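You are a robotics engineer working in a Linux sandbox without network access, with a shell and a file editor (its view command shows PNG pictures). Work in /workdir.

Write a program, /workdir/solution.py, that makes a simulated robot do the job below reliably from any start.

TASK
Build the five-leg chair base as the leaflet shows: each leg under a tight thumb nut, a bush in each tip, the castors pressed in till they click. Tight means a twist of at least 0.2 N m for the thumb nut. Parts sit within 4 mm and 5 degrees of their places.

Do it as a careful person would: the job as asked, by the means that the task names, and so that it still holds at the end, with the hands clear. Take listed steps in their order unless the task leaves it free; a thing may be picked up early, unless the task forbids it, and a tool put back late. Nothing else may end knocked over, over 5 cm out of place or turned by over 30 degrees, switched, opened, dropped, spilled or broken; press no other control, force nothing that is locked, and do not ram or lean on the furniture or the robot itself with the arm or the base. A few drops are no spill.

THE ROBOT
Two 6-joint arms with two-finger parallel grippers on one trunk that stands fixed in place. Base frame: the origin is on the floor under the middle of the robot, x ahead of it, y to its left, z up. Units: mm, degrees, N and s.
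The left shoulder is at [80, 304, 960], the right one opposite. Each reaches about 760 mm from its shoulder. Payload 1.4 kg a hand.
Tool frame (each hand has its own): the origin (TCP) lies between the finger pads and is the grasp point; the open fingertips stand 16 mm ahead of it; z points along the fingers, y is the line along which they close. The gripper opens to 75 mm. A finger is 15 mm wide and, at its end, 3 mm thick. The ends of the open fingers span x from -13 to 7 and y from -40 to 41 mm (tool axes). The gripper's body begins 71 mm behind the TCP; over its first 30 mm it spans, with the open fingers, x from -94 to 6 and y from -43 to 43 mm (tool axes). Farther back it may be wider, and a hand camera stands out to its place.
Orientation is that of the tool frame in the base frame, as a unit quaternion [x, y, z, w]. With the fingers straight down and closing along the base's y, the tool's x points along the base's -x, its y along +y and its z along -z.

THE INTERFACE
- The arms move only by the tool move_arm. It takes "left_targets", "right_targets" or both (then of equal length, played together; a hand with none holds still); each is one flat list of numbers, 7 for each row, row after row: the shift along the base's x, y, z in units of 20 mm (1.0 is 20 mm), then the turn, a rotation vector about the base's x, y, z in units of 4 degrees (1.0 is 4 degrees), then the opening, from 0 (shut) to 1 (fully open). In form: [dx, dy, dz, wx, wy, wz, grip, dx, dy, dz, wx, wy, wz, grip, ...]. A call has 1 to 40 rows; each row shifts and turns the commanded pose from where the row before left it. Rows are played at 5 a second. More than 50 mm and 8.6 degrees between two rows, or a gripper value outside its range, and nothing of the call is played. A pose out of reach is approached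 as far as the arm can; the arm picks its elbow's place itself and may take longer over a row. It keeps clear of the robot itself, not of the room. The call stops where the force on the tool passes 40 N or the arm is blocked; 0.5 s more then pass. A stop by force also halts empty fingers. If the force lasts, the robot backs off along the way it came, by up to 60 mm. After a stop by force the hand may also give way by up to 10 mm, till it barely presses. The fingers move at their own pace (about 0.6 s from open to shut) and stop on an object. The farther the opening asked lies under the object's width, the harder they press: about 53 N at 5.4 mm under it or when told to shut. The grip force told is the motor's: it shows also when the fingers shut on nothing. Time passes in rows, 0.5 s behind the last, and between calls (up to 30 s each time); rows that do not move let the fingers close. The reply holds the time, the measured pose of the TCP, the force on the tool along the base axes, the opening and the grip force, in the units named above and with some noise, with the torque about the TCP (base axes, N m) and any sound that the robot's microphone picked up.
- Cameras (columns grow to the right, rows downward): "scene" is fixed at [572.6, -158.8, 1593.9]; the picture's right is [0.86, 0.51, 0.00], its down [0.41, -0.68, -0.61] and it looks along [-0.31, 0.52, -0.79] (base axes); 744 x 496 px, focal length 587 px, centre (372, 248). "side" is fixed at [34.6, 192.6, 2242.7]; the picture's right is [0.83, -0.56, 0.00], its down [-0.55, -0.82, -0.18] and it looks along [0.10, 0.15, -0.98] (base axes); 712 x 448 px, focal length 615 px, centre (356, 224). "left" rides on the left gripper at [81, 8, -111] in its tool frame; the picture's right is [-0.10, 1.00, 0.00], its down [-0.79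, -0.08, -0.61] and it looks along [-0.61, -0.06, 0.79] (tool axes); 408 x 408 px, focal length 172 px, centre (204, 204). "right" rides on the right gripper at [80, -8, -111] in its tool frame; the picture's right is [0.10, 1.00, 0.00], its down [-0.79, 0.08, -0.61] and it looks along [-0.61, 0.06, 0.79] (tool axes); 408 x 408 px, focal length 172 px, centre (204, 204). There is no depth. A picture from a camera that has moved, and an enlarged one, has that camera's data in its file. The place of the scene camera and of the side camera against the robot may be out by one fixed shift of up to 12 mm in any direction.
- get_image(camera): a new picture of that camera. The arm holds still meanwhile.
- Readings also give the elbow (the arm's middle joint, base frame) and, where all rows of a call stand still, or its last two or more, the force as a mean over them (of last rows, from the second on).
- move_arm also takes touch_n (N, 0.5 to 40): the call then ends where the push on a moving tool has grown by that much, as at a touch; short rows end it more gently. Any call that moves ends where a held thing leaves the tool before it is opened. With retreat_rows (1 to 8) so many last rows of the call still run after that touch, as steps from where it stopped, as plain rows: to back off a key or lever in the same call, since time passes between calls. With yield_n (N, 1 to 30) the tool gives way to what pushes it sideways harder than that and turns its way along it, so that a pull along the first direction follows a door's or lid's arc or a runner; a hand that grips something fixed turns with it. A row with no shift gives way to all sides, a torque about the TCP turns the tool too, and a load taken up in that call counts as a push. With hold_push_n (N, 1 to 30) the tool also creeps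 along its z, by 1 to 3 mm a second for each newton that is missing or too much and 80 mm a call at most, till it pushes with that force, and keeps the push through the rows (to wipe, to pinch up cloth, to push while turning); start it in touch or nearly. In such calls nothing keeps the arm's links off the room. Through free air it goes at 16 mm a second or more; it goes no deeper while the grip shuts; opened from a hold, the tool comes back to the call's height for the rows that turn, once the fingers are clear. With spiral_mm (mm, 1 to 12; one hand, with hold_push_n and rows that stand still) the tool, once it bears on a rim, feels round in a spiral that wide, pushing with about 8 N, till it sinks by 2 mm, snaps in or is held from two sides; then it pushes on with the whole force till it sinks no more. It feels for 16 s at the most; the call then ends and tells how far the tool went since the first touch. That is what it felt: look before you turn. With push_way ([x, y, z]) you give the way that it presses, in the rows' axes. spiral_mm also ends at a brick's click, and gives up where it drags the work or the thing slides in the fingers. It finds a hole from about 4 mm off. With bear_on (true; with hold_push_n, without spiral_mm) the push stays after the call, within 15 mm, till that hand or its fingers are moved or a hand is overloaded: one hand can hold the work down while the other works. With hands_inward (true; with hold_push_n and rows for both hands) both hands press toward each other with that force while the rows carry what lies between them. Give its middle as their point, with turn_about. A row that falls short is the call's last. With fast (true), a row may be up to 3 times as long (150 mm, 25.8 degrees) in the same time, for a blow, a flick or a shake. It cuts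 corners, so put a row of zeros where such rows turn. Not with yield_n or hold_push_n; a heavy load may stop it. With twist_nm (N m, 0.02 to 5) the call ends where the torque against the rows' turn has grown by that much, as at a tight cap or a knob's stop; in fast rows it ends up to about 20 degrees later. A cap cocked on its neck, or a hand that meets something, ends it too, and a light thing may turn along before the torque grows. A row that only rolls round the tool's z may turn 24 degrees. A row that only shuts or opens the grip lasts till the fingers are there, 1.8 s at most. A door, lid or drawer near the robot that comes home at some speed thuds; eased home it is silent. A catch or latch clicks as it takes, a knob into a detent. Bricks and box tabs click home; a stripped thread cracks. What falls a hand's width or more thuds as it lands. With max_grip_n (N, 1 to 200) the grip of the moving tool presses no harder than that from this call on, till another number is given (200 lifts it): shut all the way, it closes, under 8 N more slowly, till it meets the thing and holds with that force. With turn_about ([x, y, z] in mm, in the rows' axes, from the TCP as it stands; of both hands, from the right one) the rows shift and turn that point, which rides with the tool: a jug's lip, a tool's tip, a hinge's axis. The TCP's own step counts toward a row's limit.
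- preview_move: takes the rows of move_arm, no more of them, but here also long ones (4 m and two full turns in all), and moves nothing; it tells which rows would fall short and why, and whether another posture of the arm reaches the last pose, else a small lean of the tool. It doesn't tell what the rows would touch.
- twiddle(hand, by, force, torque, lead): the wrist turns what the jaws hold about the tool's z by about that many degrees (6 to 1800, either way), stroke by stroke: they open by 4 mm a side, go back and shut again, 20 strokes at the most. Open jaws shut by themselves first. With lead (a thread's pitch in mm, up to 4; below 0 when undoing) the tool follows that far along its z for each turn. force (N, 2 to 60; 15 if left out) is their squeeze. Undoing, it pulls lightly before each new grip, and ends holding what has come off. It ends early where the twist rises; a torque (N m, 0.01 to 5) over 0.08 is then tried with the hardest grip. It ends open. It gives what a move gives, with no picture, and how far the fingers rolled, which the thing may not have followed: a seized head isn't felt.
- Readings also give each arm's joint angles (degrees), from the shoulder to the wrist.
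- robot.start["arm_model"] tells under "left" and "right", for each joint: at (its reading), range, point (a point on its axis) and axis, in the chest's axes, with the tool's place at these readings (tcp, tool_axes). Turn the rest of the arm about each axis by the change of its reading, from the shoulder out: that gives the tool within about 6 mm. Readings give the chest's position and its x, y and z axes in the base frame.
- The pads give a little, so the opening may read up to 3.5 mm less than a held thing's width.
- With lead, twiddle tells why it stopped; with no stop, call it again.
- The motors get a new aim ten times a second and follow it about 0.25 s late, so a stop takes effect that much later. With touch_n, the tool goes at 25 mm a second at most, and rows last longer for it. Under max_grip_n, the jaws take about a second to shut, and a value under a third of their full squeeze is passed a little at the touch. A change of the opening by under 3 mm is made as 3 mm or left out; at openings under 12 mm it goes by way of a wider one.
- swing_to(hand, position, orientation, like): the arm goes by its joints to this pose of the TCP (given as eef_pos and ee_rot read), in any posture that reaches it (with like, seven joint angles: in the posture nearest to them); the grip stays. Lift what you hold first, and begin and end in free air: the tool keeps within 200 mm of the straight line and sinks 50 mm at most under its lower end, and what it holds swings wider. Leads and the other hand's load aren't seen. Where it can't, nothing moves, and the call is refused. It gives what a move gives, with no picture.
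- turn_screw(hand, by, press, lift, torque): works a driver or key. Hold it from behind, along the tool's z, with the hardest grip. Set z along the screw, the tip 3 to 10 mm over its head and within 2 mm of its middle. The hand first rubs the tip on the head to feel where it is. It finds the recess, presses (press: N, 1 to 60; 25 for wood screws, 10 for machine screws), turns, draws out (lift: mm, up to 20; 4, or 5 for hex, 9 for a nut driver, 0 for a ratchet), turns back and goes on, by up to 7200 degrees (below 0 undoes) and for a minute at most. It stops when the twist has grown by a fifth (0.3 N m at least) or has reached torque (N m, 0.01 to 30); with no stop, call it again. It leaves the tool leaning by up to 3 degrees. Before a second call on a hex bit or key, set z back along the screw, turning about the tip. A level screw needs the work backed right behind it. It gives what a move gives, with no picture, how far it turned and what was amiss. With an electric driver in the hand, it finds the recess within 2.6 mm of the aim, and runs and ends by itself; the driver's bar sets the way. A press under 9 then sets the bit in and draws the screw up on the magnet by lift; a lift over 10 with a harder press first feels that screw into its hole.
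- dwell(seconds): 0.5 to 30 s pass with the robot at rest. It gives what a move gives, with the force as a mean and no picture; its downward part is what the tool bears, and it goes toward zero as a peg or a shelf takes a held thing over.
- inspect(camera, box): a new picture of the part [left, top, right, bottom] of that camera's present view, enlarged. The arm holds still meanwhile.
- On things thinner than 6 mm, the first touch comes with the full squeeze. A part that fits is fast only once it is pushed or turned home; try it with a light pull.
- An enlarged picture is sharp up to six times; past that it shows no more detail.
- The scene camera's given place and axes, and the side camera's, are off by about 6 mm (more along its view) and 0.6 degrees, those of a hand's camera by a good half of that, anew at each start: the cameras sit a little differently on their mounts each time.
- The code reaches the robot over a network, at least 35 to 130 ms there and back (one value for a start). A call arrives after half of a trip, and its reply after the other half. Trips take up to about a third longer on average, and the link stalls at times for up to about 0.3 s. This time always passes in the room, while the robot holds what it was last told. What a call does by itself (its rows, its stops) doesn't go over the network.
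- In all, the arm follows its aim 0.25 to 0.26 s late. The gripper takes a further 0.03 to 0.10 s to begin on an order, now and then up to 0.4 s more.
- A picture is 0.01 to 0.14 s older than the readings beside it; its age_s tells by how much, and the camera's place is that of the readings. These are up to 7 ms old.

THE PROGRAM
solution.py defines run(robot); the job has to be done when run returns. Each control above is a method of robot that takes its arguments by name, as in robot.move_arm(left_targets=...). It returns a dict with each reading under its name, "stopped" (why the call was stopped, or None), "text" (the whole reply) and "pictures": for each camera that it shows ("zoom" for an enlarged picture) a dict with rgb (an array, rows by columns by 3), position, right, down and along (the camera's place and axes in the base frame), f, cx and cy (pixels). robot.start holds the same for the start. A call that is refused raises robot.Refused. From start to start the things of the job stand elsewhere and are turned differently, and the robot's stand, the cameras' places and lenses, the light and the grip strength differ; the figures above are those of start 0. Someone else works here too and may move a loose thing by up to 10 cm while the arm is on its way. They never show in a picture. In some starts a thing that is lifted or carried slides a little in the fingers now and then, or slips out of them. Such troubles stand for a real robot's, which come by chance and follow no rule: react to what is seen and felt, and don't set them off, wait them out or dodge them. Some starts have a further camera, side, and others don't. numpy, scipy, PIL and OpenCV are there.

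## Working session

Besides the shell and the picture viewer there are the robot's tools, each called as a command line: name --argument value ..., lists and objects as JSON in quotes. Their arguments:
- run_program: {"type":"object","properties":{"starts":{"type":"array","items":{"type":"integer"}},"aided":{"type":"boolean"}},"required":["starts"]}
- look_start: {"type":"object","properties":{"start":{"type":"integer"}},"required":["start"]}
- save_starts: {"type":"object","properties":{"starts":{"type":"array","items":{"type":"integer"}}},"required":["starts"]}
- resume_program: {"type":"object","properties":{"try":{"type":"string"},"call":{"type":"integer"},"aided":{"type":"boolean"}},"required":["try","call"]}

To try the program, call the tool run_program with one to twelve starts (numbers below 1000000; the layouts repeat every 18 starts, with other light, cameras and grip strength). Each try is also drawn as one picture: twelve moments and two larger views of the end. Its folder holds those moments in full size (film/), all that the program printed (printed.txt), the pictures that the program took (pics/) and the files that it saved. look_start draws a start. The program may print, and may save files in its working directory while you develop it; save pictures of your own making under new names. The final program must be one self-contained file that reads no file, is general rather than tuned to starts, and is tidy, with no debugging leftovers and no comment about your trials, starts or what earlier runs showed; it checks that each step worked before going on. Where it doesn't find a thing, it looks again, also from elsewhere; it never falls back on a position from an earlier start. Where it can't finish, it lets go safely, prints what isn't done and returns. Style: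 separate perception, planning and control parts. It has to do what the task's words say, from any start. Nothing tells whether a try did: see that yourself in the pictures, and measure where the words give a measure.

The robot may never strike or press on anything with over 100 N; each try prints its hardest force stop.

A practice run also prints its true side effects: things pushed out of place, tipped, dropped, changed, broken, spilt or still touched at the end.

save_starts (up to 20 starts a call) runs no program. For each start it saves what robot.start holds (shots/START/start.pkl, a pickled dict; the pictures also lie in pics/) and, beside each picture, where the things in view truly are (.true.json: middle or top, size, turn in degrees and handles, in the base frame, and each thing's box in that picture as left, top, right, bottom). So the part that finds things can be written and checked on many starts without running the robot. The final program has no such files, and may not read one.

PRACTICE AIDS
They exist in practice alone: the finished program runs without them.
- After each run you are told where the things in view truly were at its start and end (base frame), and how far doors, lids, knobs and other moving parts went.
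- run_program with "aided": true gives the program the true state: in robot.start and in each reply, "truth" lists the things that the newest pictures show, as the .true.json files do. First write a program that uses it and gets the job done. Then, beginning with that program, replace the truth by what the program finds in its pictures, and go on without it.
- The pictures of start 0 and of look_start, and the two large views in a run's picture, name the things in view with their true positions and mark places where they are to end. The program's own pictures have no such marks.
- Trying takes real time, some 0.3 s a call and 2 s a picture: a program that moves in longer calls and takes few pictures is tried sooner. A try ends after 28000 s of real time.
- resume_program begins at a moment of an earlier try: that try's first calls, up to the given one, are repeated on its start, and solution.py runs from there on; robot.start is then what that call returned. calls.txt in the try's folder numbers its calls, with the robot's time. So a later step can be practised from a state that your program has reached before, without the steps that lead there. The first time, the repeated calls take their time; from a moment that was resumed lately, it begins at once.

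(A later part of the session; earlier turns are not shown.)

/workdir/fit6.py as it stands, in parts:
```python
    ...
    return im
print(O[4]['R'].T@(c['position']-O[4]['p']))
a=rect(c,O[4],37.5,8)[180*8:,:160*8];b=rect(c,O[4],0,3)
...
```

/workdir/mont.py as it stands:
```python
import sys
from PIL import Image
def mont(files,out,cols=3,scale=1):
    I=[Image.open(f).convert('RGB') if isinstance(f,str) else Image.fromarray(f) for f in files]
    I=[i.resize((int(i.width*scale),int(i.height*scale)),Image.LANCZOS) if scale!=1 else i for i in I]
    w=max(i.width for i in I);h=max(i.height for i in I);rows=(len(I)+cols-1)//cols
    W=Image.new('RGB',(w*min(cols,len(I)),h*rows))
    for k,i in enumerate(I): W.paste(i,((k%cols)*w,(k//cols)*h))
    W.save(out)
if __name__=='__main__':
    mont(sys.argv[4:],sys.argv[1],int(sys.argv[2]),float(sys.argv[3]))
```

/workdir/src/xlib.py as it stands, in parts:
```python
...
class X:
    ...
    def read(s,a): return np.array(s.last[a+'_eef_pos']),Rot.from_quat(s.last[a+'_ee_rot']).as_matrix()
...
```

View /workdir/v/a.png

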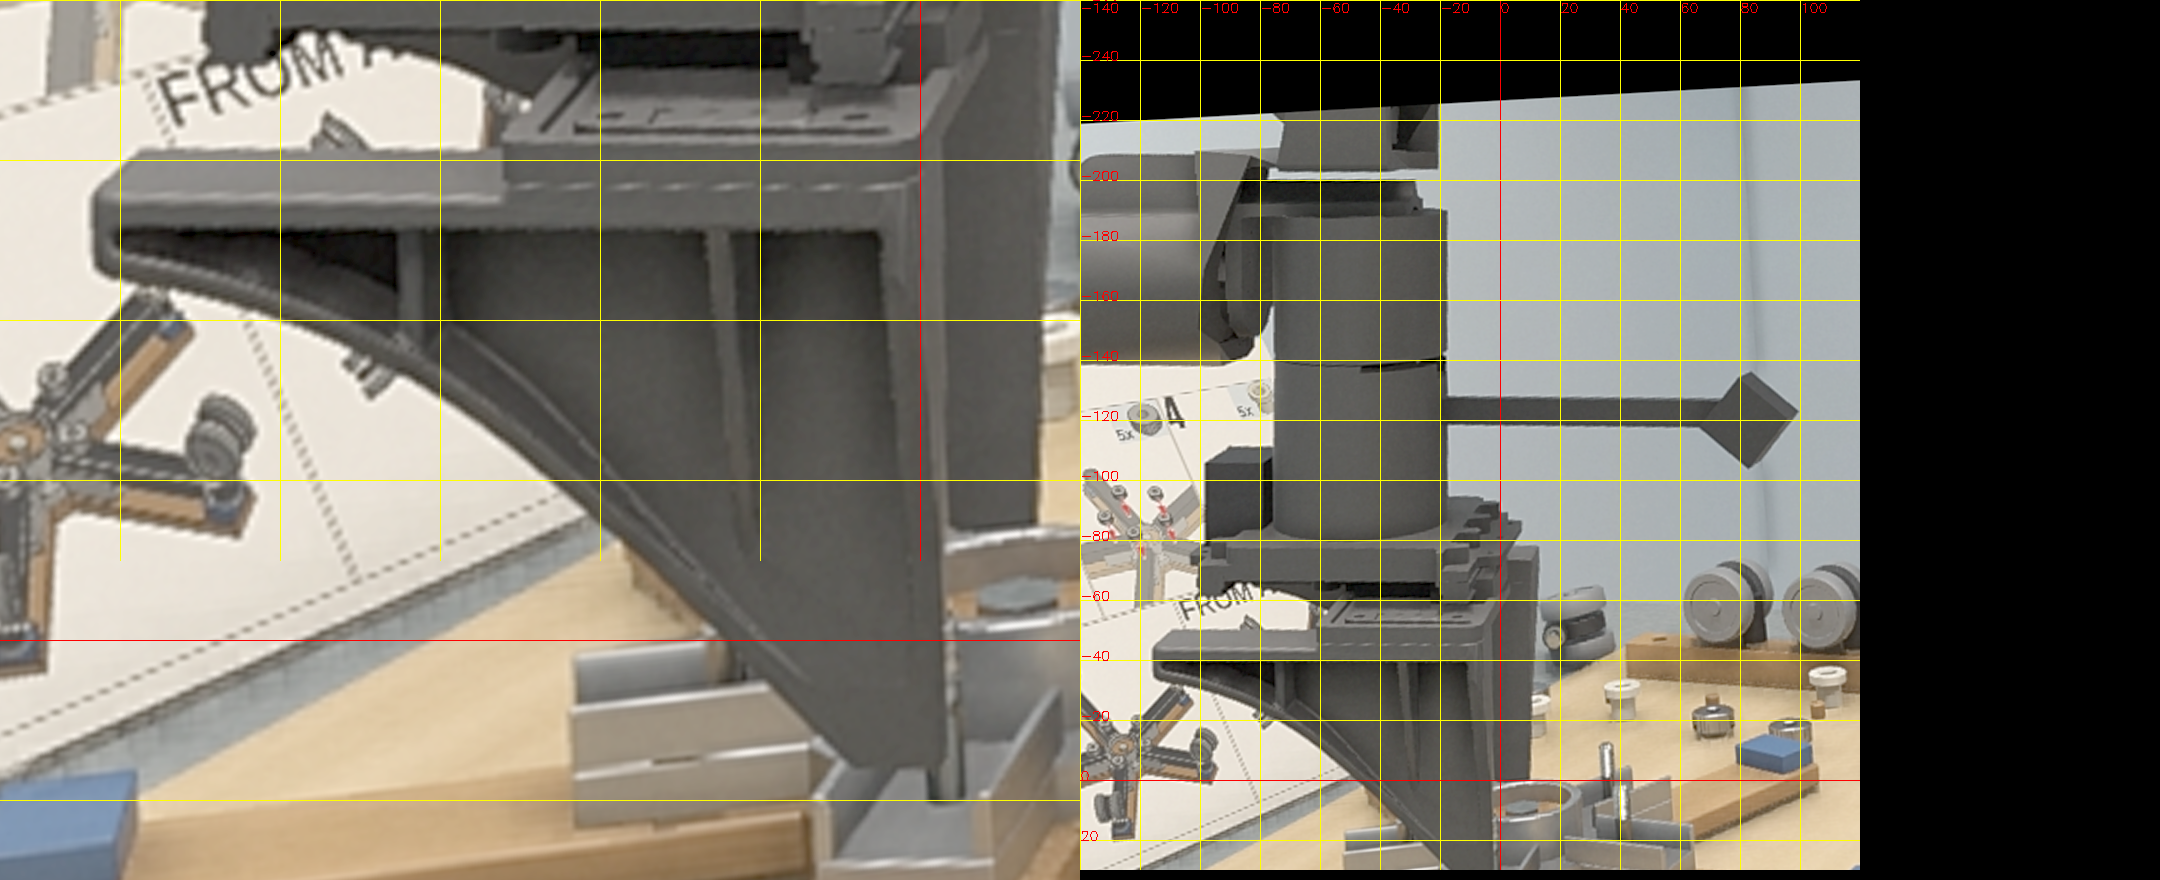

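```bash
cd /workdir; mkdir -p m; cat > m/00_head.py <<'E'
"""Builds the five-leg chair base: legs, thumb nuts, bushes, castors.

Lengths are in mm and angles in degrees. A pose is a 4 x 4 matrix in the base
frame. The file has these parts: geometry, models, perception, planning,
control and the job itself.
"""
import itertools

import cv2
import numpy as np
from scipy.spatial.transform import Rotation

E
cat > m/10_geometry.py <<'E'

# =============================================================================
# Geometry
# =============================================================================

UP = np.array([0.0, 0.0, 1.0])


def shift(x=0.0, y=0.0, z=0.0):
    """Pose of a pure shift; arrays give a stack of poses."""
    x, y, z = np.broadcast_arrays(x, y, z)
    pose = np.tile(np.eye(4), x.shape + (1, 1))
    pose[..., 0, 3], pose[..., 1, 3], pose[..., 2, 3] = x, y, z
    return pose


def _turn(angle, i, j):
    angle = np.radians(angle)
    pose = np.tile(np.eye(4), np.shape(angle) + (1, 1))
    pose[..., i, i] = pose[..., j, j] = np.cos(angle)
    pose[..., j, i] = np.sin(angle)
    pose[..., i, j] = -np.sin(angle)
    return pose


def turn_x(angle):
    return _turn(angle, 1, 2)


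def turn_y(angle):
    return _turn(angle, 2, 0)


def turn_z(angle):
    return _turn(angle, 0, 1)


def make_pose(position, rotation):
    pose = np.eye(4)
    pose[:3, :3], pose[:3, 3] = rotation, position
    return pose


def inverse(pose):
    result = np.array(pose)
    result[..., :3, :3] = np.swapaxes(pose[..., :3, :3], -1, -2)
    result[..., :3, 3] = -(result[..., :3, :3] @ pose[..., :3, 3:])[..., 0]
    return result


def transform(pose, points):
    """Points (n, 3) under a pose or a stack of poses; a single point stays one."""
    points = np.asarray(points, float)
    if points.ndim == 1:
        return pose[..., :3, :3] @ points + pose[..., :3, 3]
    return points @ np.swapaxes(pose[..., :3, :3], -1, -2) + pose[..., None, :3, 3]


def nudge(step, pivot):
    """The motion that turns by step[3:] about the pivot and shifts by step[:3]."""
    rotation = Rotation.from_rotvec(step[3:], degrees=True).as_matrix()
    return make_pose(pivot - rotation @ pivot + step[:3], rotation)


def difference(goal, pose):
    """Shift and rotation vector that lead from a pose to the goal."""
    rotation = Rotation.from_matrix(goal[:3, :3] @ pose[:3, :3].T)
    return np.r_[goal[:3, 3] - pose[:3, 3], rotation.as_rotvec(degrees=True)]


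def blend(start, goal, share):
    return nudge(difference(goal, start) * share, start[:3, 3]) @ start


def length(vector):
    return np.linalg.norm(vector, axis=-1)


def unit(vector):
    return vector / np.maximum(length(vector), 1e-9)[..., None]


def heading(vector):
    return np.degrees(np.arctan2(vector[..., 1], vector[..., 0]))


def angle_between(a, b):
    return np.degrees(np.arccos(np.clip((unit(a) * unit(b)).sum(-1), -1, 1)))


def wrap(angle, period=360.0):
    return (angle + period / 2) % period - period / 2


def righted(pose, axis, toward=UP):
    """The pose after the least turn about its origin that lays axis onto toward."""
    normal = unit(np.cross(axis, toward)) * angle_between(axis, toward)
    return nudge(np.r_[0, 0, 0, normal], pose[:3, 3]) @ pose

E
cat > m/20_models.py <<'E'

# =============================================================================
# Models of the parts
# =============================================================================

BOARD_HALF = np.array([205.0, 450.0])
BOARD_THICKNESS = 9.0
RACK_HEIGHT = 25.0
RACK_HOLES = [(-165.0 + 76 * k, -380.0, RACK_HEIGHT) for k in range(5)]
PEGS = [(-165.0 + 76 * k, -310.0, 0.0) for k in range(5)]
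STUD_RADIUS = 58.0          # from the middle of the hub
STUD_TOP = 60.0
PAD_RADIUS = 185.0
CHANNEL_FLOOR = 26.0
LEG_HEIGHT = 22.0
LEG_HOLE, LEG_SOCKET = -60.7, 69.3
NUT_HEIGHT = 15.6
BUSH_BODY, BUSH_HEIGHT = 16.4, 21.6
CASTOR_STEM = 22.0
CASTOR_AXLE = np.array([16.2, 0.0, 32.0])
WHEEL_RADIUS, WHEEL_FACE = 25.0, 24.3


class Shape:
    """Solids of a part, and the edges by which it shows in a picture.

    A solid is a pose, half sizes and a flag: a box, or a cylinder along z.
    An outline is the pair of lines at which the side of a cylinder turns away.
    """

    def __init__(self):
        self.solids, self.outlines = [], []
        self.points, self.tangents = np.zeros((0, 3)), np.zeros((0, 3))
        self.frame = np.eye(4)

    def _edge(self, points, tangents):
        self.points = np.r_[self.points, transform(self.frame, points)]
        self.tangents = np.r_[self.tangents, tangents @ self.frame[:3, :3].T]

    def line(self, start, end, count):
        start, end = np.array(start, float), np.array(end, float)
        shares = np.linspace(0, 1, count + 2)[1:-1, None]
        self._edge(start + shares * (end - start), np.tile(unit(end - start), (count, 1)))

    def circle(self, x, z, radius, count, arc=(0, 360)):
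        angles = np.radians(arc[0] + (np.arange(count) + 0.5) * (arc[1] - arc[0]) / count)
        cos, sin, zero = np.cos(angles), np.sin(angles), np.zeros(count)
        self._edge(np.c_[x + radius * cos, radius * sin, z + zero], np.c_[-sin, cos, zero])

    def outline(self, x, z_range, radius, count):
        for z in np.linspace(*z_range, count + 2)[1:-1]:
            self.outlines.append(np.r_[transform(self.frame, [x, 0, z]), self.frame[:3, 2], radius])

    def block(self, x_range, y_range, z_range):
        low, high = np.array([x_range, y_range, z_range], float).T
        self.solids.append((self.frame @ shift(*(low + high) / 2), (high - low) / 2, False))

    def rod(self, x, z_range, radius):
        half = np.array([radius, radius, (z_range[1] - z_range[0]) / 2])
        self.solids.append((self.frame @ shift(x, 0, sum(z_range) / 2), half, True))

    def box(self, x_range, y_range, z_range, counts):
        self.block(x_range, y_range, z_range)
        for y, z in itertools.product(y_range, z_range):
            self.line([x_range[0], y, z], [x_range[1], y, z], counts[0])
        for x, z in itertools.product(x_range, z_range):
            self.line([x, y_range[0], z], [x, y_range[1], z], counts[1])
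        for x, y in itertools.product(x_range, y_range):
            self.line([x, y, z_range[0]], [x, y, z_range[1]], counts[2])

    def cylinder(self, x, z_range, radius, count, outline_count=3):
        self.rod(x, z_range, radius)
        self.outline(x, z_range, radius, outline_count)
        for z in z_range:
            self.circle(x, z, radius, count)

    def edges(self, eye):
        """Edge points and their tangents as seen from eye (in the shape's frame)."""
        if not self.outlines:
            return self.points, self.tangents
        outlines = np.array(self.outlines)
        centres, axes, radii = outlines[:, :3], outlines[:, 3:6], outlines[:, 6:]
        across = eye - centres
        across -= axes * (across * axes).sum(1, keepdims=True)
        cos = np.minimum(radii / np.maximum(length(across), 1e-6)[:, None], 1.0)
        middle = centres + radii * cos * unit(across)
        aside = radii * np.sqrt(1 - cos ** 2) * np.cross(axes, unit(across))
        return np.r_[self.points, middle + aside, middle - aside], np.r_[self.tangents, axes, axes]


def board_shape():
    """The board with its rack and pegs; the origin is the middle of its top."""
    shape = Shape()
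    x, y = BOARD_HALF
    shape.box((-x, x), (-y, y), (-BOARD_THICKNESS, 0), (40, 90, 0))
    shape.box((-185, 159), (-395, -365), (0, RACK_HEIGHT), (36, 5, 3))
    for hole, peg in zip(RACK_HOLES, PEGS):
        shape.frame = shift(*hole)
        shape.circle(0, 0, 5.6, 10)
        shape.frame = shift(*peg)
        shape.cylinder(0, (0, 9), 4.8, 8, 2)
    return shape


def hub_shape():
    """The hub on its star-shaped jig; the origin lies under its middle."""
    shape = Shape()
    for k in range(5):
        shape.frame = turn_z(72 * k)
        shape.block((30, 200), (-22, 22), (4, 15))
        shape.box((172.2, 197.8), (-18.8, 18.8), (15, 25.5), (5, 6, 2))
        shape.block((30, 87.7), (-16.6, 16.6), (15, CHANNEL_FLOOR))
        for z in (15, CHANNEL_FLOOR):
            shape.line([87.7, -16.6, z], [87.7, 16.6, z], 5)
        for side in (-1, 1):
            shape.block((34, 87.7), sorted((13.6 * side, 16.6 * side)), (CHANNEL_FLOOR, 37.7))
            for z in (4, 15):
                shape.line([50, 21.8 * side, z], [200, 21.8 * side, z], 10)
            shape.line([45, 16.6 * side, 15], [87.7, 16.6 * side, 15], 5)
            shape.line([34, 16.6 * side, 37.7], [87.7, 16.6 * side, 37.7], 7)
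            shape.line([87.7, 16.6 * side, 15], [87.7, 16.6 * side, 37.7], 3)
        shape.rod(STUD_RADIUS, (CHANNEL_FLOOR, STUD_TOP - 1), 3.9)
        shape.outline(STUD_RADIUS, (CHANNEL_FLOOR, STUD_TOP - 2), 3.9, 7)
        shape.circle(STUD_RADIUS, STUD_TOP, 2.9, 6)
        shape.circle(0, CHANNEL_FLOOR, 46, 3, (22, 50))
    shape.frame = np.eye(4)
    shape.rod(0, (0, CHANNEL_FLOOR), 46)
    shape.rod(0, (CHANNEL_FLOOR, 47.4), 29.6)
    shape.circle(0, 47.4, 29.6, 36)
    shape.circle(0, 47.4, 25.0, 36)
    return shape


def leg_shape():
    """A leg along x with the socket at +x; the origin is under its middle."""
    shape = Shape()
    shape.block((-83.5, LEG_SOCKET), (-12.3, 12.3), (0, LEG_HEIGHT))
    shape.rod(LEG_SOCKET, (0, LEG_HEIGHT), 14.2)
    shape.outline(LEG_SOCKET, (0, LEG_HEIGHT), 14.2, 4)
    for z in (0, LEG_HEIGHT):
        for y in (-12.3, 12.3):
            shape.line([-83.5, y, z], [61, y, z], 18)
        shape.line([-83.5, -12.3, z], [-83.5, 12.3, z], 6)
        shape.circle(LEG_SOCKET, z, 14.2, 18, (-120, 120))
        shape.circle(LEG_HOLE, z, 4.4, 12)
    for y in (-12.3, 12.3):
        shape.line([-83.5, y, 0], [-83.5, y, LEG_HEIGHT], 4)
    shape.circle(LEG_SOCKET, LEG_HEIGHT, 8.5, 20)
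    return shape


def nut_shape():
    """A thumb nut, collar down; the origin is the middle of its foot."""
    shape = Shape()
    shape.cylinder(0, (5.3, NUT_HEIGHT), 13.0, 28, 4)
    shape.cylinder(0, (0, 5.3), 8.2, 14, 2)
    for z in (0, NUT_HEIGHT):
        shape.circle(0, z, 4.25, 14)
    return shape


def bush_shape():
    """A bush, flange up; the origin is the middle of its foot."""
    shape = Shape()
    shape.cylinder(0, (BUSH_BODY, BUSH_HEIGHT), 12.0, 28, 2)
    shape.rod(0, (0, BUSH_BODY), 8.1)
    shape.outline(0, (0, BUSH_BODY), 8.1, 6)
    shape.circle(0, 0, 8.1, 18)
    for z in (0, BUSH_HEIGHT):
        shape.circle(0, z, 5.5, 14)
    return shape


def castor_shape():
    """A castor, stem down and axle along y; the origin is the root of the stem."""
    shape = Shape()
    shape.rod(0, (-CASTOR_STEM, 0), 5.3)
    shape.outline(0, (-CASTOR_STEM + 2, 0), 5.3, 8)
    shape.circle(0, -CASTOR_STEM, 3.8, 8)
    shape.rod(0, (0, 34), 8.3)
    shape.outline(0, (1, 30), 8.3, 8)
    shape.circle(0, 1, 8.3, 14)
    for side in (-1, 1):
        shape.frame = shift(*CASTOR_AXLE) @ turn_x(90 * side)
        shape.rod(0, (9.6, WHEEL_FACE), WHEEL_RADIUS - 0.8)
        shape.outline(0, (11, 23), WHEEL_RADIUS, 3)
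        shape.circle(0, 9.6, WHEEL_RADIUS - 0.8, 32)
        shape.circle(0, WHEEL_FACE, WHEEL_RADIUS - 0.8, 32)
        shape.circle(0, WHEEL_FACE, 16.5, 16)
        shape.rod(0, (0, 9.6), 21.3)
        shape.outline(0, (0, 7), 21.3, 2)
    return shape


SHAPES = {"board": board_shape(), "hub": hub_shape(), "leg": leg_shape(), "nut": nut_shape(),
          "bush": bush_shape(), "castor": castor_shape()}


class Body:
    """A thing in the room: its kind and its pose."""

    def __init__(self, kind, pose):
        self.kind, self.shape, self.pose = kind, SHAPES[kind], np.array(pose)

    @property
    def position(self):
        return self.pose[:3, 3]

    def solids(self):
        return [(self.pose @ pose, half, is_round) for pose, half, is_round in self.shape.solids]


# =============================================================================
# Model of the arms
# =============================================================================

MIRROR = {"left": -1, "right": 1}
JOINT_LOW = np.array([-148.0, -88.0, 2.0, -88.0, 2.0, -118.0])
JOINT_HIGH = np.array([173.0, 118.0, 175.0, 88.0, 178.0, 118.0])
UPPER_ARM, FOREARM, WRIST_LINK = 264.0, (-60.0, 245.0), 74.0
WRIST_TO_TCP = np.array([44.0, 0.0, 166.3])
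FINGERTIP = 16.0
FULL_OPENING = 75.0
FINGERS_DOWN = turn_y(180)


def shoulder(side):
    return np.array([60.0, -300.0 * MIRROR[side], 960.0])


def link_poses(side, joints):
    """Poses of the six links and of the tool for one or many sets of joint angles."""
    q, mirror = np.moveaxis(np.asarray(joints, float), -1, 0), MIRROR[side]
    steps = [shift(*shoulder(side)) @ turn_z(mirror * q[0]),
             shift(20) @ turn_y(q[1]),
             shift(z=UPPER_ARM) @ turn_y(q[2]),
             shift(FOREARM[0], 0, FOREARM[1]) @ turn_y(q[3]),
             shift(z=WRIST_LINK) @ turn_x(mirror * (q[4] - 90)),
             turn_z(mirror * q[5]),
             shift(*WRIST_TO_TCP)]
    return list(itertools.accumulate(steps, np.matmul))


def forward(side, joints):
    return link_poses(side, joints)[-1]


def backward(side, tool):
    """Joint angles for one or many tool poses; NaN where the arm is too short."""
    mirror = MIRROR[side]
    wrist = transform(tool, -WRIST_TO_TCP) - shoulder(side)
    swing = heading(wrist)
    local = turn_z(-swing) @ tool
    lean = -np.degrees(np.arcsin(np.clip(local[..., 1, 2], -1, 1)))
    pitch = np.degrees(np.arctan2(local[..., 0, 2], local[..., 2, 2])) % 360
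    roll = heading((inverse(turn_y(pitch) @ turn_x(lean)) @ local)[..., :3, 0])
    out = length(wrist[..., :2]) - 20 - WRIST_LINK * np.sin(np.radians(pitch))
    up = wrist[..., 2] - WRIST_LINK * np.cos(np.radians(pitch))
    forearm = np.hypot(*FOREARM)
    cos = (out ** 2 + up ** 2 - UPPER_ARM ** 2 - forearm ** 2) / (2 * UPPER_ARM * forearm)
    bend = np.arccos(np.where(abs(cos) <= 1, cos, np.nan))
    lift = np.degrees(np.arctan2(out, up)
                      - np.arctan2(forearm * np.sin(bend), UPPER_ARM + forearm * np.cos(bend)))
    elbow = np.degrees(bend + np.arctan2(-FOREARM[0], FOREARM[1]))
    return np.stack([mirror * swing, lift, elbow, pitch - lift - elbow,
                     90 + mirror * lean, mirror * roll], -1)


def joint_axes(side, links):
    mirror = MIRROR[side]
    columns = [(2, mirror), (1, 1), (1, 1), (1, 1), (0, mirror), (2, mirror)]
    return np.array([sign * link[:3, column] for link, (column, sign) in zip(links, columns)])


def jacobian(side, joints, point=None):
    """Shift of a point on the tool (mm) and turn of the tool (degrees) for a degree of each joint."""
    links = link_poses(side, joints)
    axes = joint_axes(side, links)
    point = links[6][:3, 3] if point is None else point
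    levers = point - np.array([link[:3, 3] for link in links[:6]])
    return np.c_[np.radians(np.cross(axes, levers)), axes].T


def gravity_torques(side, joints):
    """Rough torques (N m) that the arm's own weight puts on its joints."""
    links = link_poses(side, joints)
    axes, torques = joint_axes(side, links), np.zeros(6)
    masses = [(1.2, [0, 0, 132]), (1.0, [-50, 0, 122]), (0.45, [-50, 0, 60]), (0.4, [0, 0, 0]),
              (0.7, [5, 0, 75])]
    for index, (mass, centre) in enumerate(masses, 1):
        levers = transform(links[index], centre) - np.array([link[:3, 3] for link in links[:index + 1]])
        torques[:index + 1] += (np.cross(levers, -9.81e-3 * mass * UP) * axes[:index + 1]).sum(1)
    return torques


FINGER_PROFILE = [(16, -6, 3), (0, -21, 6), (-20, -44, 11), (-36, -66, 16), (-48, -100, 22), (-68, -100, 24)]
FINGER_FRONT = 6.0          # each row above: z, the heel's x and the thickness there


def hand_hulls(opening):
    """The fingers and the gripper's body as convex pieces (corner points in the tool frame)."""
    pieces = []
    for side, pair in itertools.product((-1, 1), zip(FINGER_PROFILE, FINGER_PROFILE[1:])):
        pieces.append([(x, side * (opening / 2 + y), z) for z, heel, thickness in pair
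                       for x in (heel, FINGER_FRONT) for y in (0, thickness)])
    pieces.append(list(itertools.product((-94, 7), (-46, 46), (-90, -56))))
    pieces.append(list(itertools.product((-74, -14), (-31, 31), (-200, -90))))
    return [np.array(piece, float) for piece in pieces]

E
cat > m/30_vision.py <<'E'

# =============================================================================
# Perception: fitting models to the edges in pictures
# =============================================================================

class Camera:
    """The pose of a camera (x right, y down, z ahead), shared by its pictures."""

    def __init__(self, pose):
        self.pose = np.array(pose)

    @property
    def position(self):
        return self.pose[:3, 3]


def stated_camera_pose(picture):
    axes = np.array([picture["right"], picture["down"], picture["along"]], float).T
    return make_pose(picture["position"], Rotation.from_matrix(axes).as_matrix())


class View:
    """One picture, with its brightness and warmth (red over blue) on a log scale."""

    def __init__(self, picture, camera):
        self.camera, self.rgb = camera, picture["rgb"]
        self.focal, self.centre = picture["f"], np.array([picture["cx"], picture["cy"]])
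        self.size = np.array(self.rgb.shape[1::-1])
        logs = np.log(self.rgb.astype(np.float32) + 20)
        channels = np.dstack([logs.mean(2), 1.2 * (logs[..., 0] - logs[..., 2])])
        self.channels = cv2.GaussianBlur(channels, (0, 0), 0.7)
        self.hidden = np.zeros(self.rgb.shape[:2], np.uint8)

    def local(self, points):
        return (points - self.camera.position) @ self.camera.pose[:3, :3]

    def project(self, points):
        """Pixel places of points; those behind the camera land far outside."""
        local = self.local(points)
        return self.centre + self.focal * local[..., :2] / np.maximum(local[..., 2:], 1e-3)

    def on_level(self, pixels, height):
        """The points at that height which show at these pixels."""
        flat = (np.asarray(pixels, float) - self.centre) / self.focal
        rays = np.concatenate([flat, np.ones_like(flat[..., :1])], -1) @ self.camera.pose[:3, :3].T
        drop = np.minimum(rays[..., 2:], -1e-3)
        return self.camera.position + rays * (height - self.camera.position[2]) / drop

    def scale(self, point):
        """Pixels to a millimetre at that point."""
        return self.focal / max(self.local(point)[2], 20.0)

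    def shows(self, pixels, border=0):
        inside = ((pixels >= border) & (pixels < self.size - border)).all(-1)
        cells = np.where(inside[..., None], pixels, 0).astype(int)
        return inside & (self.hidden[cells[..., 1], cells[..., 0]] == 0)

    def sample(self, image, pixels):
        """Values of an image of this view's size at pixel places (rows of places)."""
        places = np.clip(pixels - 0.5, -1e4, 1e4).astype(np.float32)
        return cv2.remap(image, places[..., 0], places[..., 1], cv2.INTER_LINEAR,
                         borderMode=cv2.BORDER_REPLICATE)

    def hide(self, corners, margin):
        """Marks the convex hull of these points, widened by margin (mm), as hidden."""
        corners = corners[self.local(corners)[:, 2] > 15]
        if len(corners) >= 3:
            hull = cv2.convexHull(np.clip(self.project(corners), -3e4, 3e4).astype(np.int32))
            cv2.fillConvexPoly(self.hidden, hull, 1)
            cv2.polylines(self.hidden, [hull], True, 1,
                          int(np.clip(2 * margin * self.scale(corners.mean(0)), 1, 200)))


def blocked(points, eye, solids):
    """Which of the points lie behind or inside one of the solids, seen from eye."""
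    result = np.zeros(len(points), bool)
    rays = eye - points
    sights = unit(rays)
    for pose, half, is_round in solids:
        offsets = pose[:3, 3] - points
        along = np.maximum((offsets * sights).sum(1), 0)
        near = np.flatnonzero(~result & ((offsets ** 2).sum(1) - along ** 2 < half @ half))
        if not len(near):
            continue
        starts, ways = -offsets[near] @ pose[:3, :3], rays[near] @ pose[:3, :3]
        ways[abs(ways) < 1e-9] = 1e-9
        size = half - 0.2
        ends = np.stack([(-size - starts) / ways, (size - starts) / ways])
        enter, leave = ends.min(0).max(1), ends.max(0).min(1)
        if is_round:
            a, b = (ways[:, :2] ** 2).sum(1), (starts[:, :2] * ways[:, :2]).sum(1)
            root = np.sqrt(np.maximum(b * b - a * ((starts[:, :2] ** 2).sum(1) - size[0] ** 2), 0))
            enter, leave = np.maximum(enter, (-b - root) / a), np.minimum(leave, (root - b) / a)
        result[near] = (leave > np.maximum(enter, 0)) & (enter < 1)
    return result


def visible_edges(view, body, solids):
    """Edge points and tangents of a body, in its own frame, that show in a view."""
    points, tangents = body.shape.edges(transform(inverse(body.pose), view.camera.position))
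    placed = transform(body.pose, points)
    keep = np.flatnonzero(view.shows(view.project(placed), 3))
    keep = keep[~blocked(placed[keep], view.camera.position, solids)]
    return points[keep], tangents[keep]


def edge_normals(view, points, tangents):
    pixels = view.project(points)
    along = unit(view.project(points + 0.1 * tangents) - pixels)
    return pixels, along, np.stack([-along[..., 1], along[..., 0]], -1)


def match_edges(view, points, tangents, reach):
    """For each model point the edge within reach (pixels) across it: place, normal, weight."""
    pixels, along, normals = edge_normals(view, points, tangents)
    steps = np.arange(-reach - 1, reach + 1.1, 0.5)
    lines = pixels[:, None] + steps[:, None] * normals[:, None]
    profiles = sum(view.sample(view.channels, lines + aside * along[:, None]) for aside in (-1.5, 0, 1.5)) / 3
    slopes, steps = length(profiles[:, 2:] - profiles[:, :-2]), steps[2:-2]
    before, middle, after = slopes[:, :-2], slopes[:, 1:-1], slopes[:, 2:]
    merit = (middle >= before) * (middle >= after) * np.sqrt(middle) * np.exp(-1.4 * (steps / reach) ** 2)
    best = np.arange(len(points)), merit.argmax(1)
    bend = np.minimum(before[best] - 2 * middle[best] + after[best], -1e-9)
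    offsets = steps[best[1]] + np.clip(0.25 * (before[best] - after[best]) / bend, -0.5, 0.5)
    weights = np.clip((middle[best] - 0.02) / 0.05, 0, 1) * (merit[best] > 0)
    return pixels + offsets[:, None] * normals, normals, weights


def loosely(shift_mm, turn_deg):
    return np.diag([shift_mm] * 3 + [turn_deg] * 3).astype(float)


def sliding(shift_mm, turn_deg):
    return np.diag([shift_mm, shift_mm, 0, 0, 0, turn_deg]).astype(float)


class Fit:
    """Moves cameras and bodies until the bodies' edges lie on those in the views.

    freedom maps each camera or body that may move to a 6 x 6 matrix whose columns
    are its likely shifts and turns. Bodies under screens only hide others.
    """

    EDGE_NOISE = 0.6

    def __init__(self, views, bodies, freedom, reaches, screens=()):
        self.views, self.bodies = views, bodies
        self.screens = [body for body in screens if body not in bodies]
        self.columns = {thing: slice(6 * k, 6 * k + 6) for k, thing in enumerate(freedom)}
        self.freedom, self.starts = freedom, {thing: thing.pose for thing in freedom}
        self.state = np.zeros(6 * len(freedom))
        self.information = np.eye(len(self.state))
        for number, reach in enumerate(reaches):
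            if number % 2 == 0:
                self._choose_edges()
            matches = self._match(reach)
            for _ in range(3 if freedom else 0):
                self._step(matches, reach)
        self._rate(self._match(2.5))

    def _choose_edges(self):
        solids = [solid for body in self.bodies + self.screens for solid in body.solids()]
        edges = [(view, body, *visible_edges(view, body, solids))
                 for view in self.views for body in self.bodies]
        self.edges = [entry for entry in edges if len(entry[2])]

    def _match(self, reach):
        return [match_edges(view, transform(body.pose, points), tangents @ body.pose[:3, :3].T, reach)
                for view, body, points, tangents in self.edges]

    def _step(self, matches, reach):
        information, pull = np.eye(len(self.state)), self.state.copy()
        for (view, body, points, _), (places, normals, weights) in zip(self.edges, matches):
            placed = transform(body.pose, points)
            local = view.local(placed)
            misses = ((view.project(placed) - places) * normals).sum(1)
            slopes = np.c_[normals, -(normals * local[:, :2]).sum(1) / local[:, 2]]
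            slopes = (slopes * view.focal / local[:, 2:]) @ view.camera.pose[:3, :3].T
            rows = np.zeros((len(points), len(self.state)))
            for thing, sign in ((body, 1), (view.camera, -1)):
                if thing in self.freedom:
                    turns = np.radians(np.cross(placed - thing.position, slopes))
                    rows[:, self.columns[thing]] = sign * np.c_[slopes, turns] @ self.freedom[thing]
            weights = weights / (1 + (misses / max(0.6, reach / 4)) ** 2) / self.EDGE_NOISE ** 2
            information += rows.T @ (rows * weights[:, None])
            pull += rows.T @ (weights * misses)
        self.state -= np.linalg.solve(information, pull)
        self.information = information
        for thing, start in self.starts.items():
            thing.pose = nudge(self.freedom[thing] @ self.state[self.columns[thing]], start[:3, 3]) @ start

    def _rate(self, matches):
        self.seen = {body: 0 for body in self.bodies}
        self.hits = {body: 0.0 for body in self.bodies}
        for (view, body, points, _), (places, _, weights) in zip(self.edges, matches):
            misses = length(view.project(transform(body.pose, points)) - places)
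            tolerance = 0.9 + 0.2 * view.scale(body.position)
            self.seen[body] += len(points)
            self.hits[body] += (weights * (misses < tolerance)).sum()

    def support(self, body=None):
        """The share of a body's visible edge points (or of all) that lie on an edge."""
        bodies = self.bodies if body is None else [body]
        return sum(self.hits[b] for b in bodies) / max(sum(self.seen[b] for b in bodies), 1)

    def covariance(self, thing):
        columns, freedom = self.columns[thing], self.freedom[thing]
        return freedom @ np.linalg.inv(self.information)[columns, columns] @ freedom.T

E
cat > dev.py <<'E'
import glob,pickle,numpy as np,cv2,os
from mont import mont
np.set_printoptions(precision=2,suppress=True,linewidth=170)
def source(upto='99'):
    return ''.join(open(f).read() for f in sorted(glob.glob('/workdir/m/*.py')) if os.path.basename(f)[:2]<=upto)
_src=source();open('/workdir/v/_all.py','w').write(_src)
exec(compile(_src,'/workdir/v/_all.py','exec'))
def overlay(view,bodies,scale=1,screens=(),mask=True):
    im=view.rgb.copy()
    if mask: im[view.hidden>0]=(im[view.hidden>0]*.7+np.array([0,50,0])).astype(np.uint8)
    im=cv2.resize(im,None,fx=scale,fy=scale,interpolation=cv2.INTER_CUBIC);S=[s for b in list(bodies)+list(screens) for s in b.solids()]
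    col={'board':(0,255,255),'hub':(255,0,255),'leg':(0,255,0),'nut':(255,0,0),'bush':(0,0,255),'castor':(255,255,0)}
    for b in bodies:
        P,_=visible_edges(view,b,S)
        for u in view.project(transform(b.pose,P))*scale-.5: cv2.circle(im,(int(u[0]*16),int(u[1]*16)),14,col.get(b.kind,(255,0,0)),-1,cv2.LINE_AA,4)
    return im
def pictures(run):
    log=pickle.load(open(f'/workdir/runs/{run}/log.pkl','rb'));out=[];state=dict(log[0][2])
    for i,(name,k,r) in enumerate(log):
        state.update(r)
        if name in('get_image','inspect'):
            pic=r['pictures'][k['camera'] if name=='get_image' else 'zoom'];out.append(dict(i=i,camera=k['camera'],zoom=name=='inspect',pic=dict(pic),state=dict(state)))
    return log,out
def read_pose(st,a): return make_pose(st[a+'_eef_pos'],Rotation.from_quat(st[a+'_ee_rot']).as_matrix())
E
cat > t1.py <<'E'
from dev import *
import time
log,pics=pictures('007_start16');ims=[]
for p in pics:
    if p['camera']=='left' and p['i']<30 or p['i'] in(107,110):
        a=p['camera'];v=View(p['pic'],Camera(stated_camera_pose(p['pic'])));T=read_pose(p['state'],a)
        for h in hand_hulls(p['state'][a+'_grip_width']): v.hide(transform(T,h),.1)
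        ims.append(overlay(v,[],1))
mont(ims,'v/a.png',4)
E
python3 t1.py
```

```text
(no output)
```

View /workdir/v/a.png

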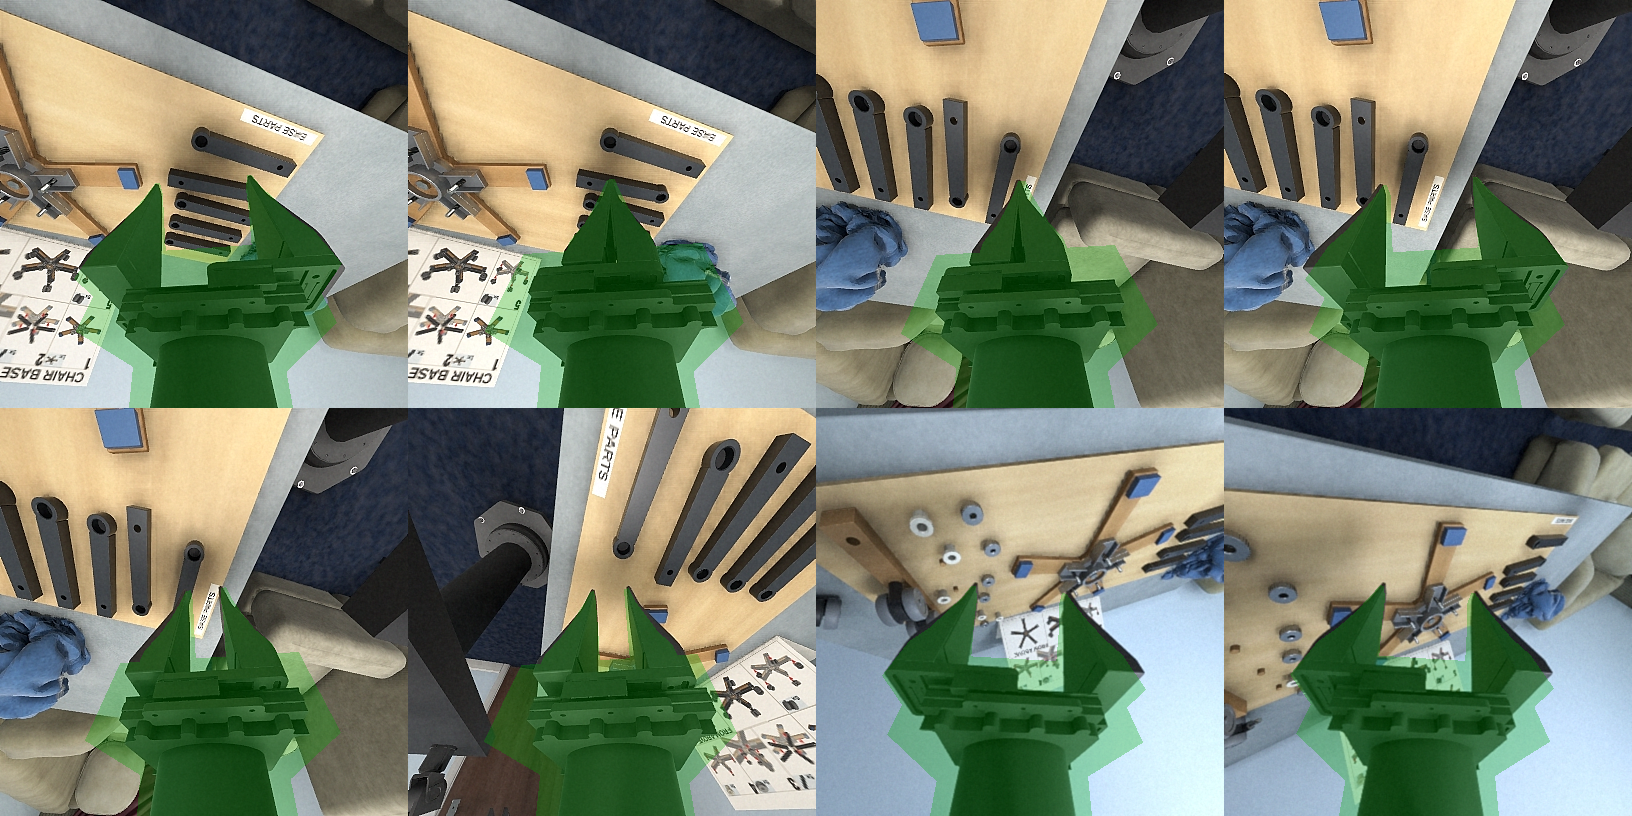

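```bash
cd /workdir; ls; ls m src runs; wc -l m/*.py; cat m/00_head.py m/10_geometry.py
```

```text
dev.py
exp1.py
exp2.py
exp3.py
exp4.py
fit1.pkl
fit1.py
fit2.pkl
fit2.py
fit3.py
fit4.py
fit5.py
fit6.py
kinfit.py
m
mont.py
pics
runs
shots
solution.py
src
start0
t1.py
tab.py
v
m:
00_head.py
10_geometry.py
20_models.py
30_vision.py

runs:
002_start3
003_start4
005_start4
006_start11
006_start16
006_start3
007_start16
007_start3
008_start4
009_start4

src:
geo.py
xlib.py
   12 m/00_head.py
   99 m/10_geometry.py
  309 m/20_models.py
  209 m/30_vision.py
  629 total
"""Builds the five-leg chair base: legs, thumb nuts, bushes, castors.

Lengths are in mm and angles in degrees. A pose is a 4 x 4 matrix in the base
frame. The file has these parts: geometry, models, perception, planning,
control and the job itself.
"""
import itertools

import cv2
import numpy as np
from scipy.spatial.transform import Rotation


# =============================================================================
# Geometry
# =============================================================================

UP = np.array([0.0, 0.0, 1.0])


def shift(x=0.0, y=0.0, z=0.0):
    """Pose of a pure shift; arrays give a stack of poses."""
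    x, y, z = np.broadcast_arrays(x, y, z)
    pose = np.tile(np.eye(4), x.shape + (1, 1))
    pose[..., 0, 3], pose[..., 1, 3], pose[..., 2, 3] = x, y, z
    return pose


def _turn(angle, i, j):
    angle = np.radians(angle)
    pose = np.tile(np.eye(4), np.shape(angle) + (1, 1))
    pose[..., i, i] = pose[..., j, j] = np.cos(angle)
    pose[..., j, i] = np.sin(angle)
    pose[..., i, j] = -np.sin(angle)
    return pose


def turn_x(angle):
    return _turn(angle, 1, 2)


def turn_y(angle):
    return _turn(angle, 2, 0)


def turn_z(angle):
    return _turn(angle, 0, 1)


def make_pose(position, rotation):
    pose = np.eye(4)
    pose[:3, :3], pose[:3, 3] = rotation, position
    return pose


def inverse(pose):
    result = np.array(pose)
    result[..., :3, :3] = np.swapaxes(pose[..., :3, :3], -1, -2)
    result[..., :3, 3] = -(result[..., :3, :3] @ pose[..., :3, 3:])[..., 0]
    return result


def transform(pose, points):
    """Points (n, 3) under a pose or a stack of poses; a single point stays one."""
    points = np.asarray(points, float)
    if points.ndim == 1:
        return pose[..., :3, :3] @ points + pose[..., :3, 3]
    return points @ np.swapaxes(pose[..., :3, :3], -1, -2) + pose[..., None, :3, 3]


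def nudge(step, pivot):
    """The motion that turns by step[3:] about the pivot and shifts by step[:3]."""
    rotation = Rotation.from_rotvec(step[3:], degrees=True).as_matrix()
    return make_pose(pivot - rotation @ pivot + step[:3], rotation)


def difference(goal, pose):
    """Shift and rotation vector that lead from a pose to the goal."""
    rotation = Rotation.from_matrix(goal[:3, :3] @ pose[:3, :3].T)
    return np.r_[goal[:3, 3] - pose[:3, 3], rotation.as_rotvec(degrees=True)]


def blend(start, goal, share):
    return nudge(difference(goal, start) * share, start[:3, 3]) @ start


def length(vector):
    return np.linalg.norm(vector, axis=-1)


def unit(vector):
    return vector / np.maximum(length(vector), 1e-9)[..., None]


def heading(vector):
    return np.degrees(np.arctan2(vector[..., 1], vector[..., 0]))


def angle_between(a, b):
    return np.degrees(np.arccos(np.clip((unit(a) * unit(b)).sum(-1), -1, 1)))


def wrap(angle, period=360.0):
    return (angle + period / 2) % period - period / 2


def righted(pose, axis, toward=UP):
    """The pose after the least turn about its origin that lays axis onto toward."""
    normal = unit(np.cross(axis, toward)) * angle_between(axis, toward)
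    return nudge(np.r_[0, 0, 0, normal], pose[:3, 3]) @ pose
```

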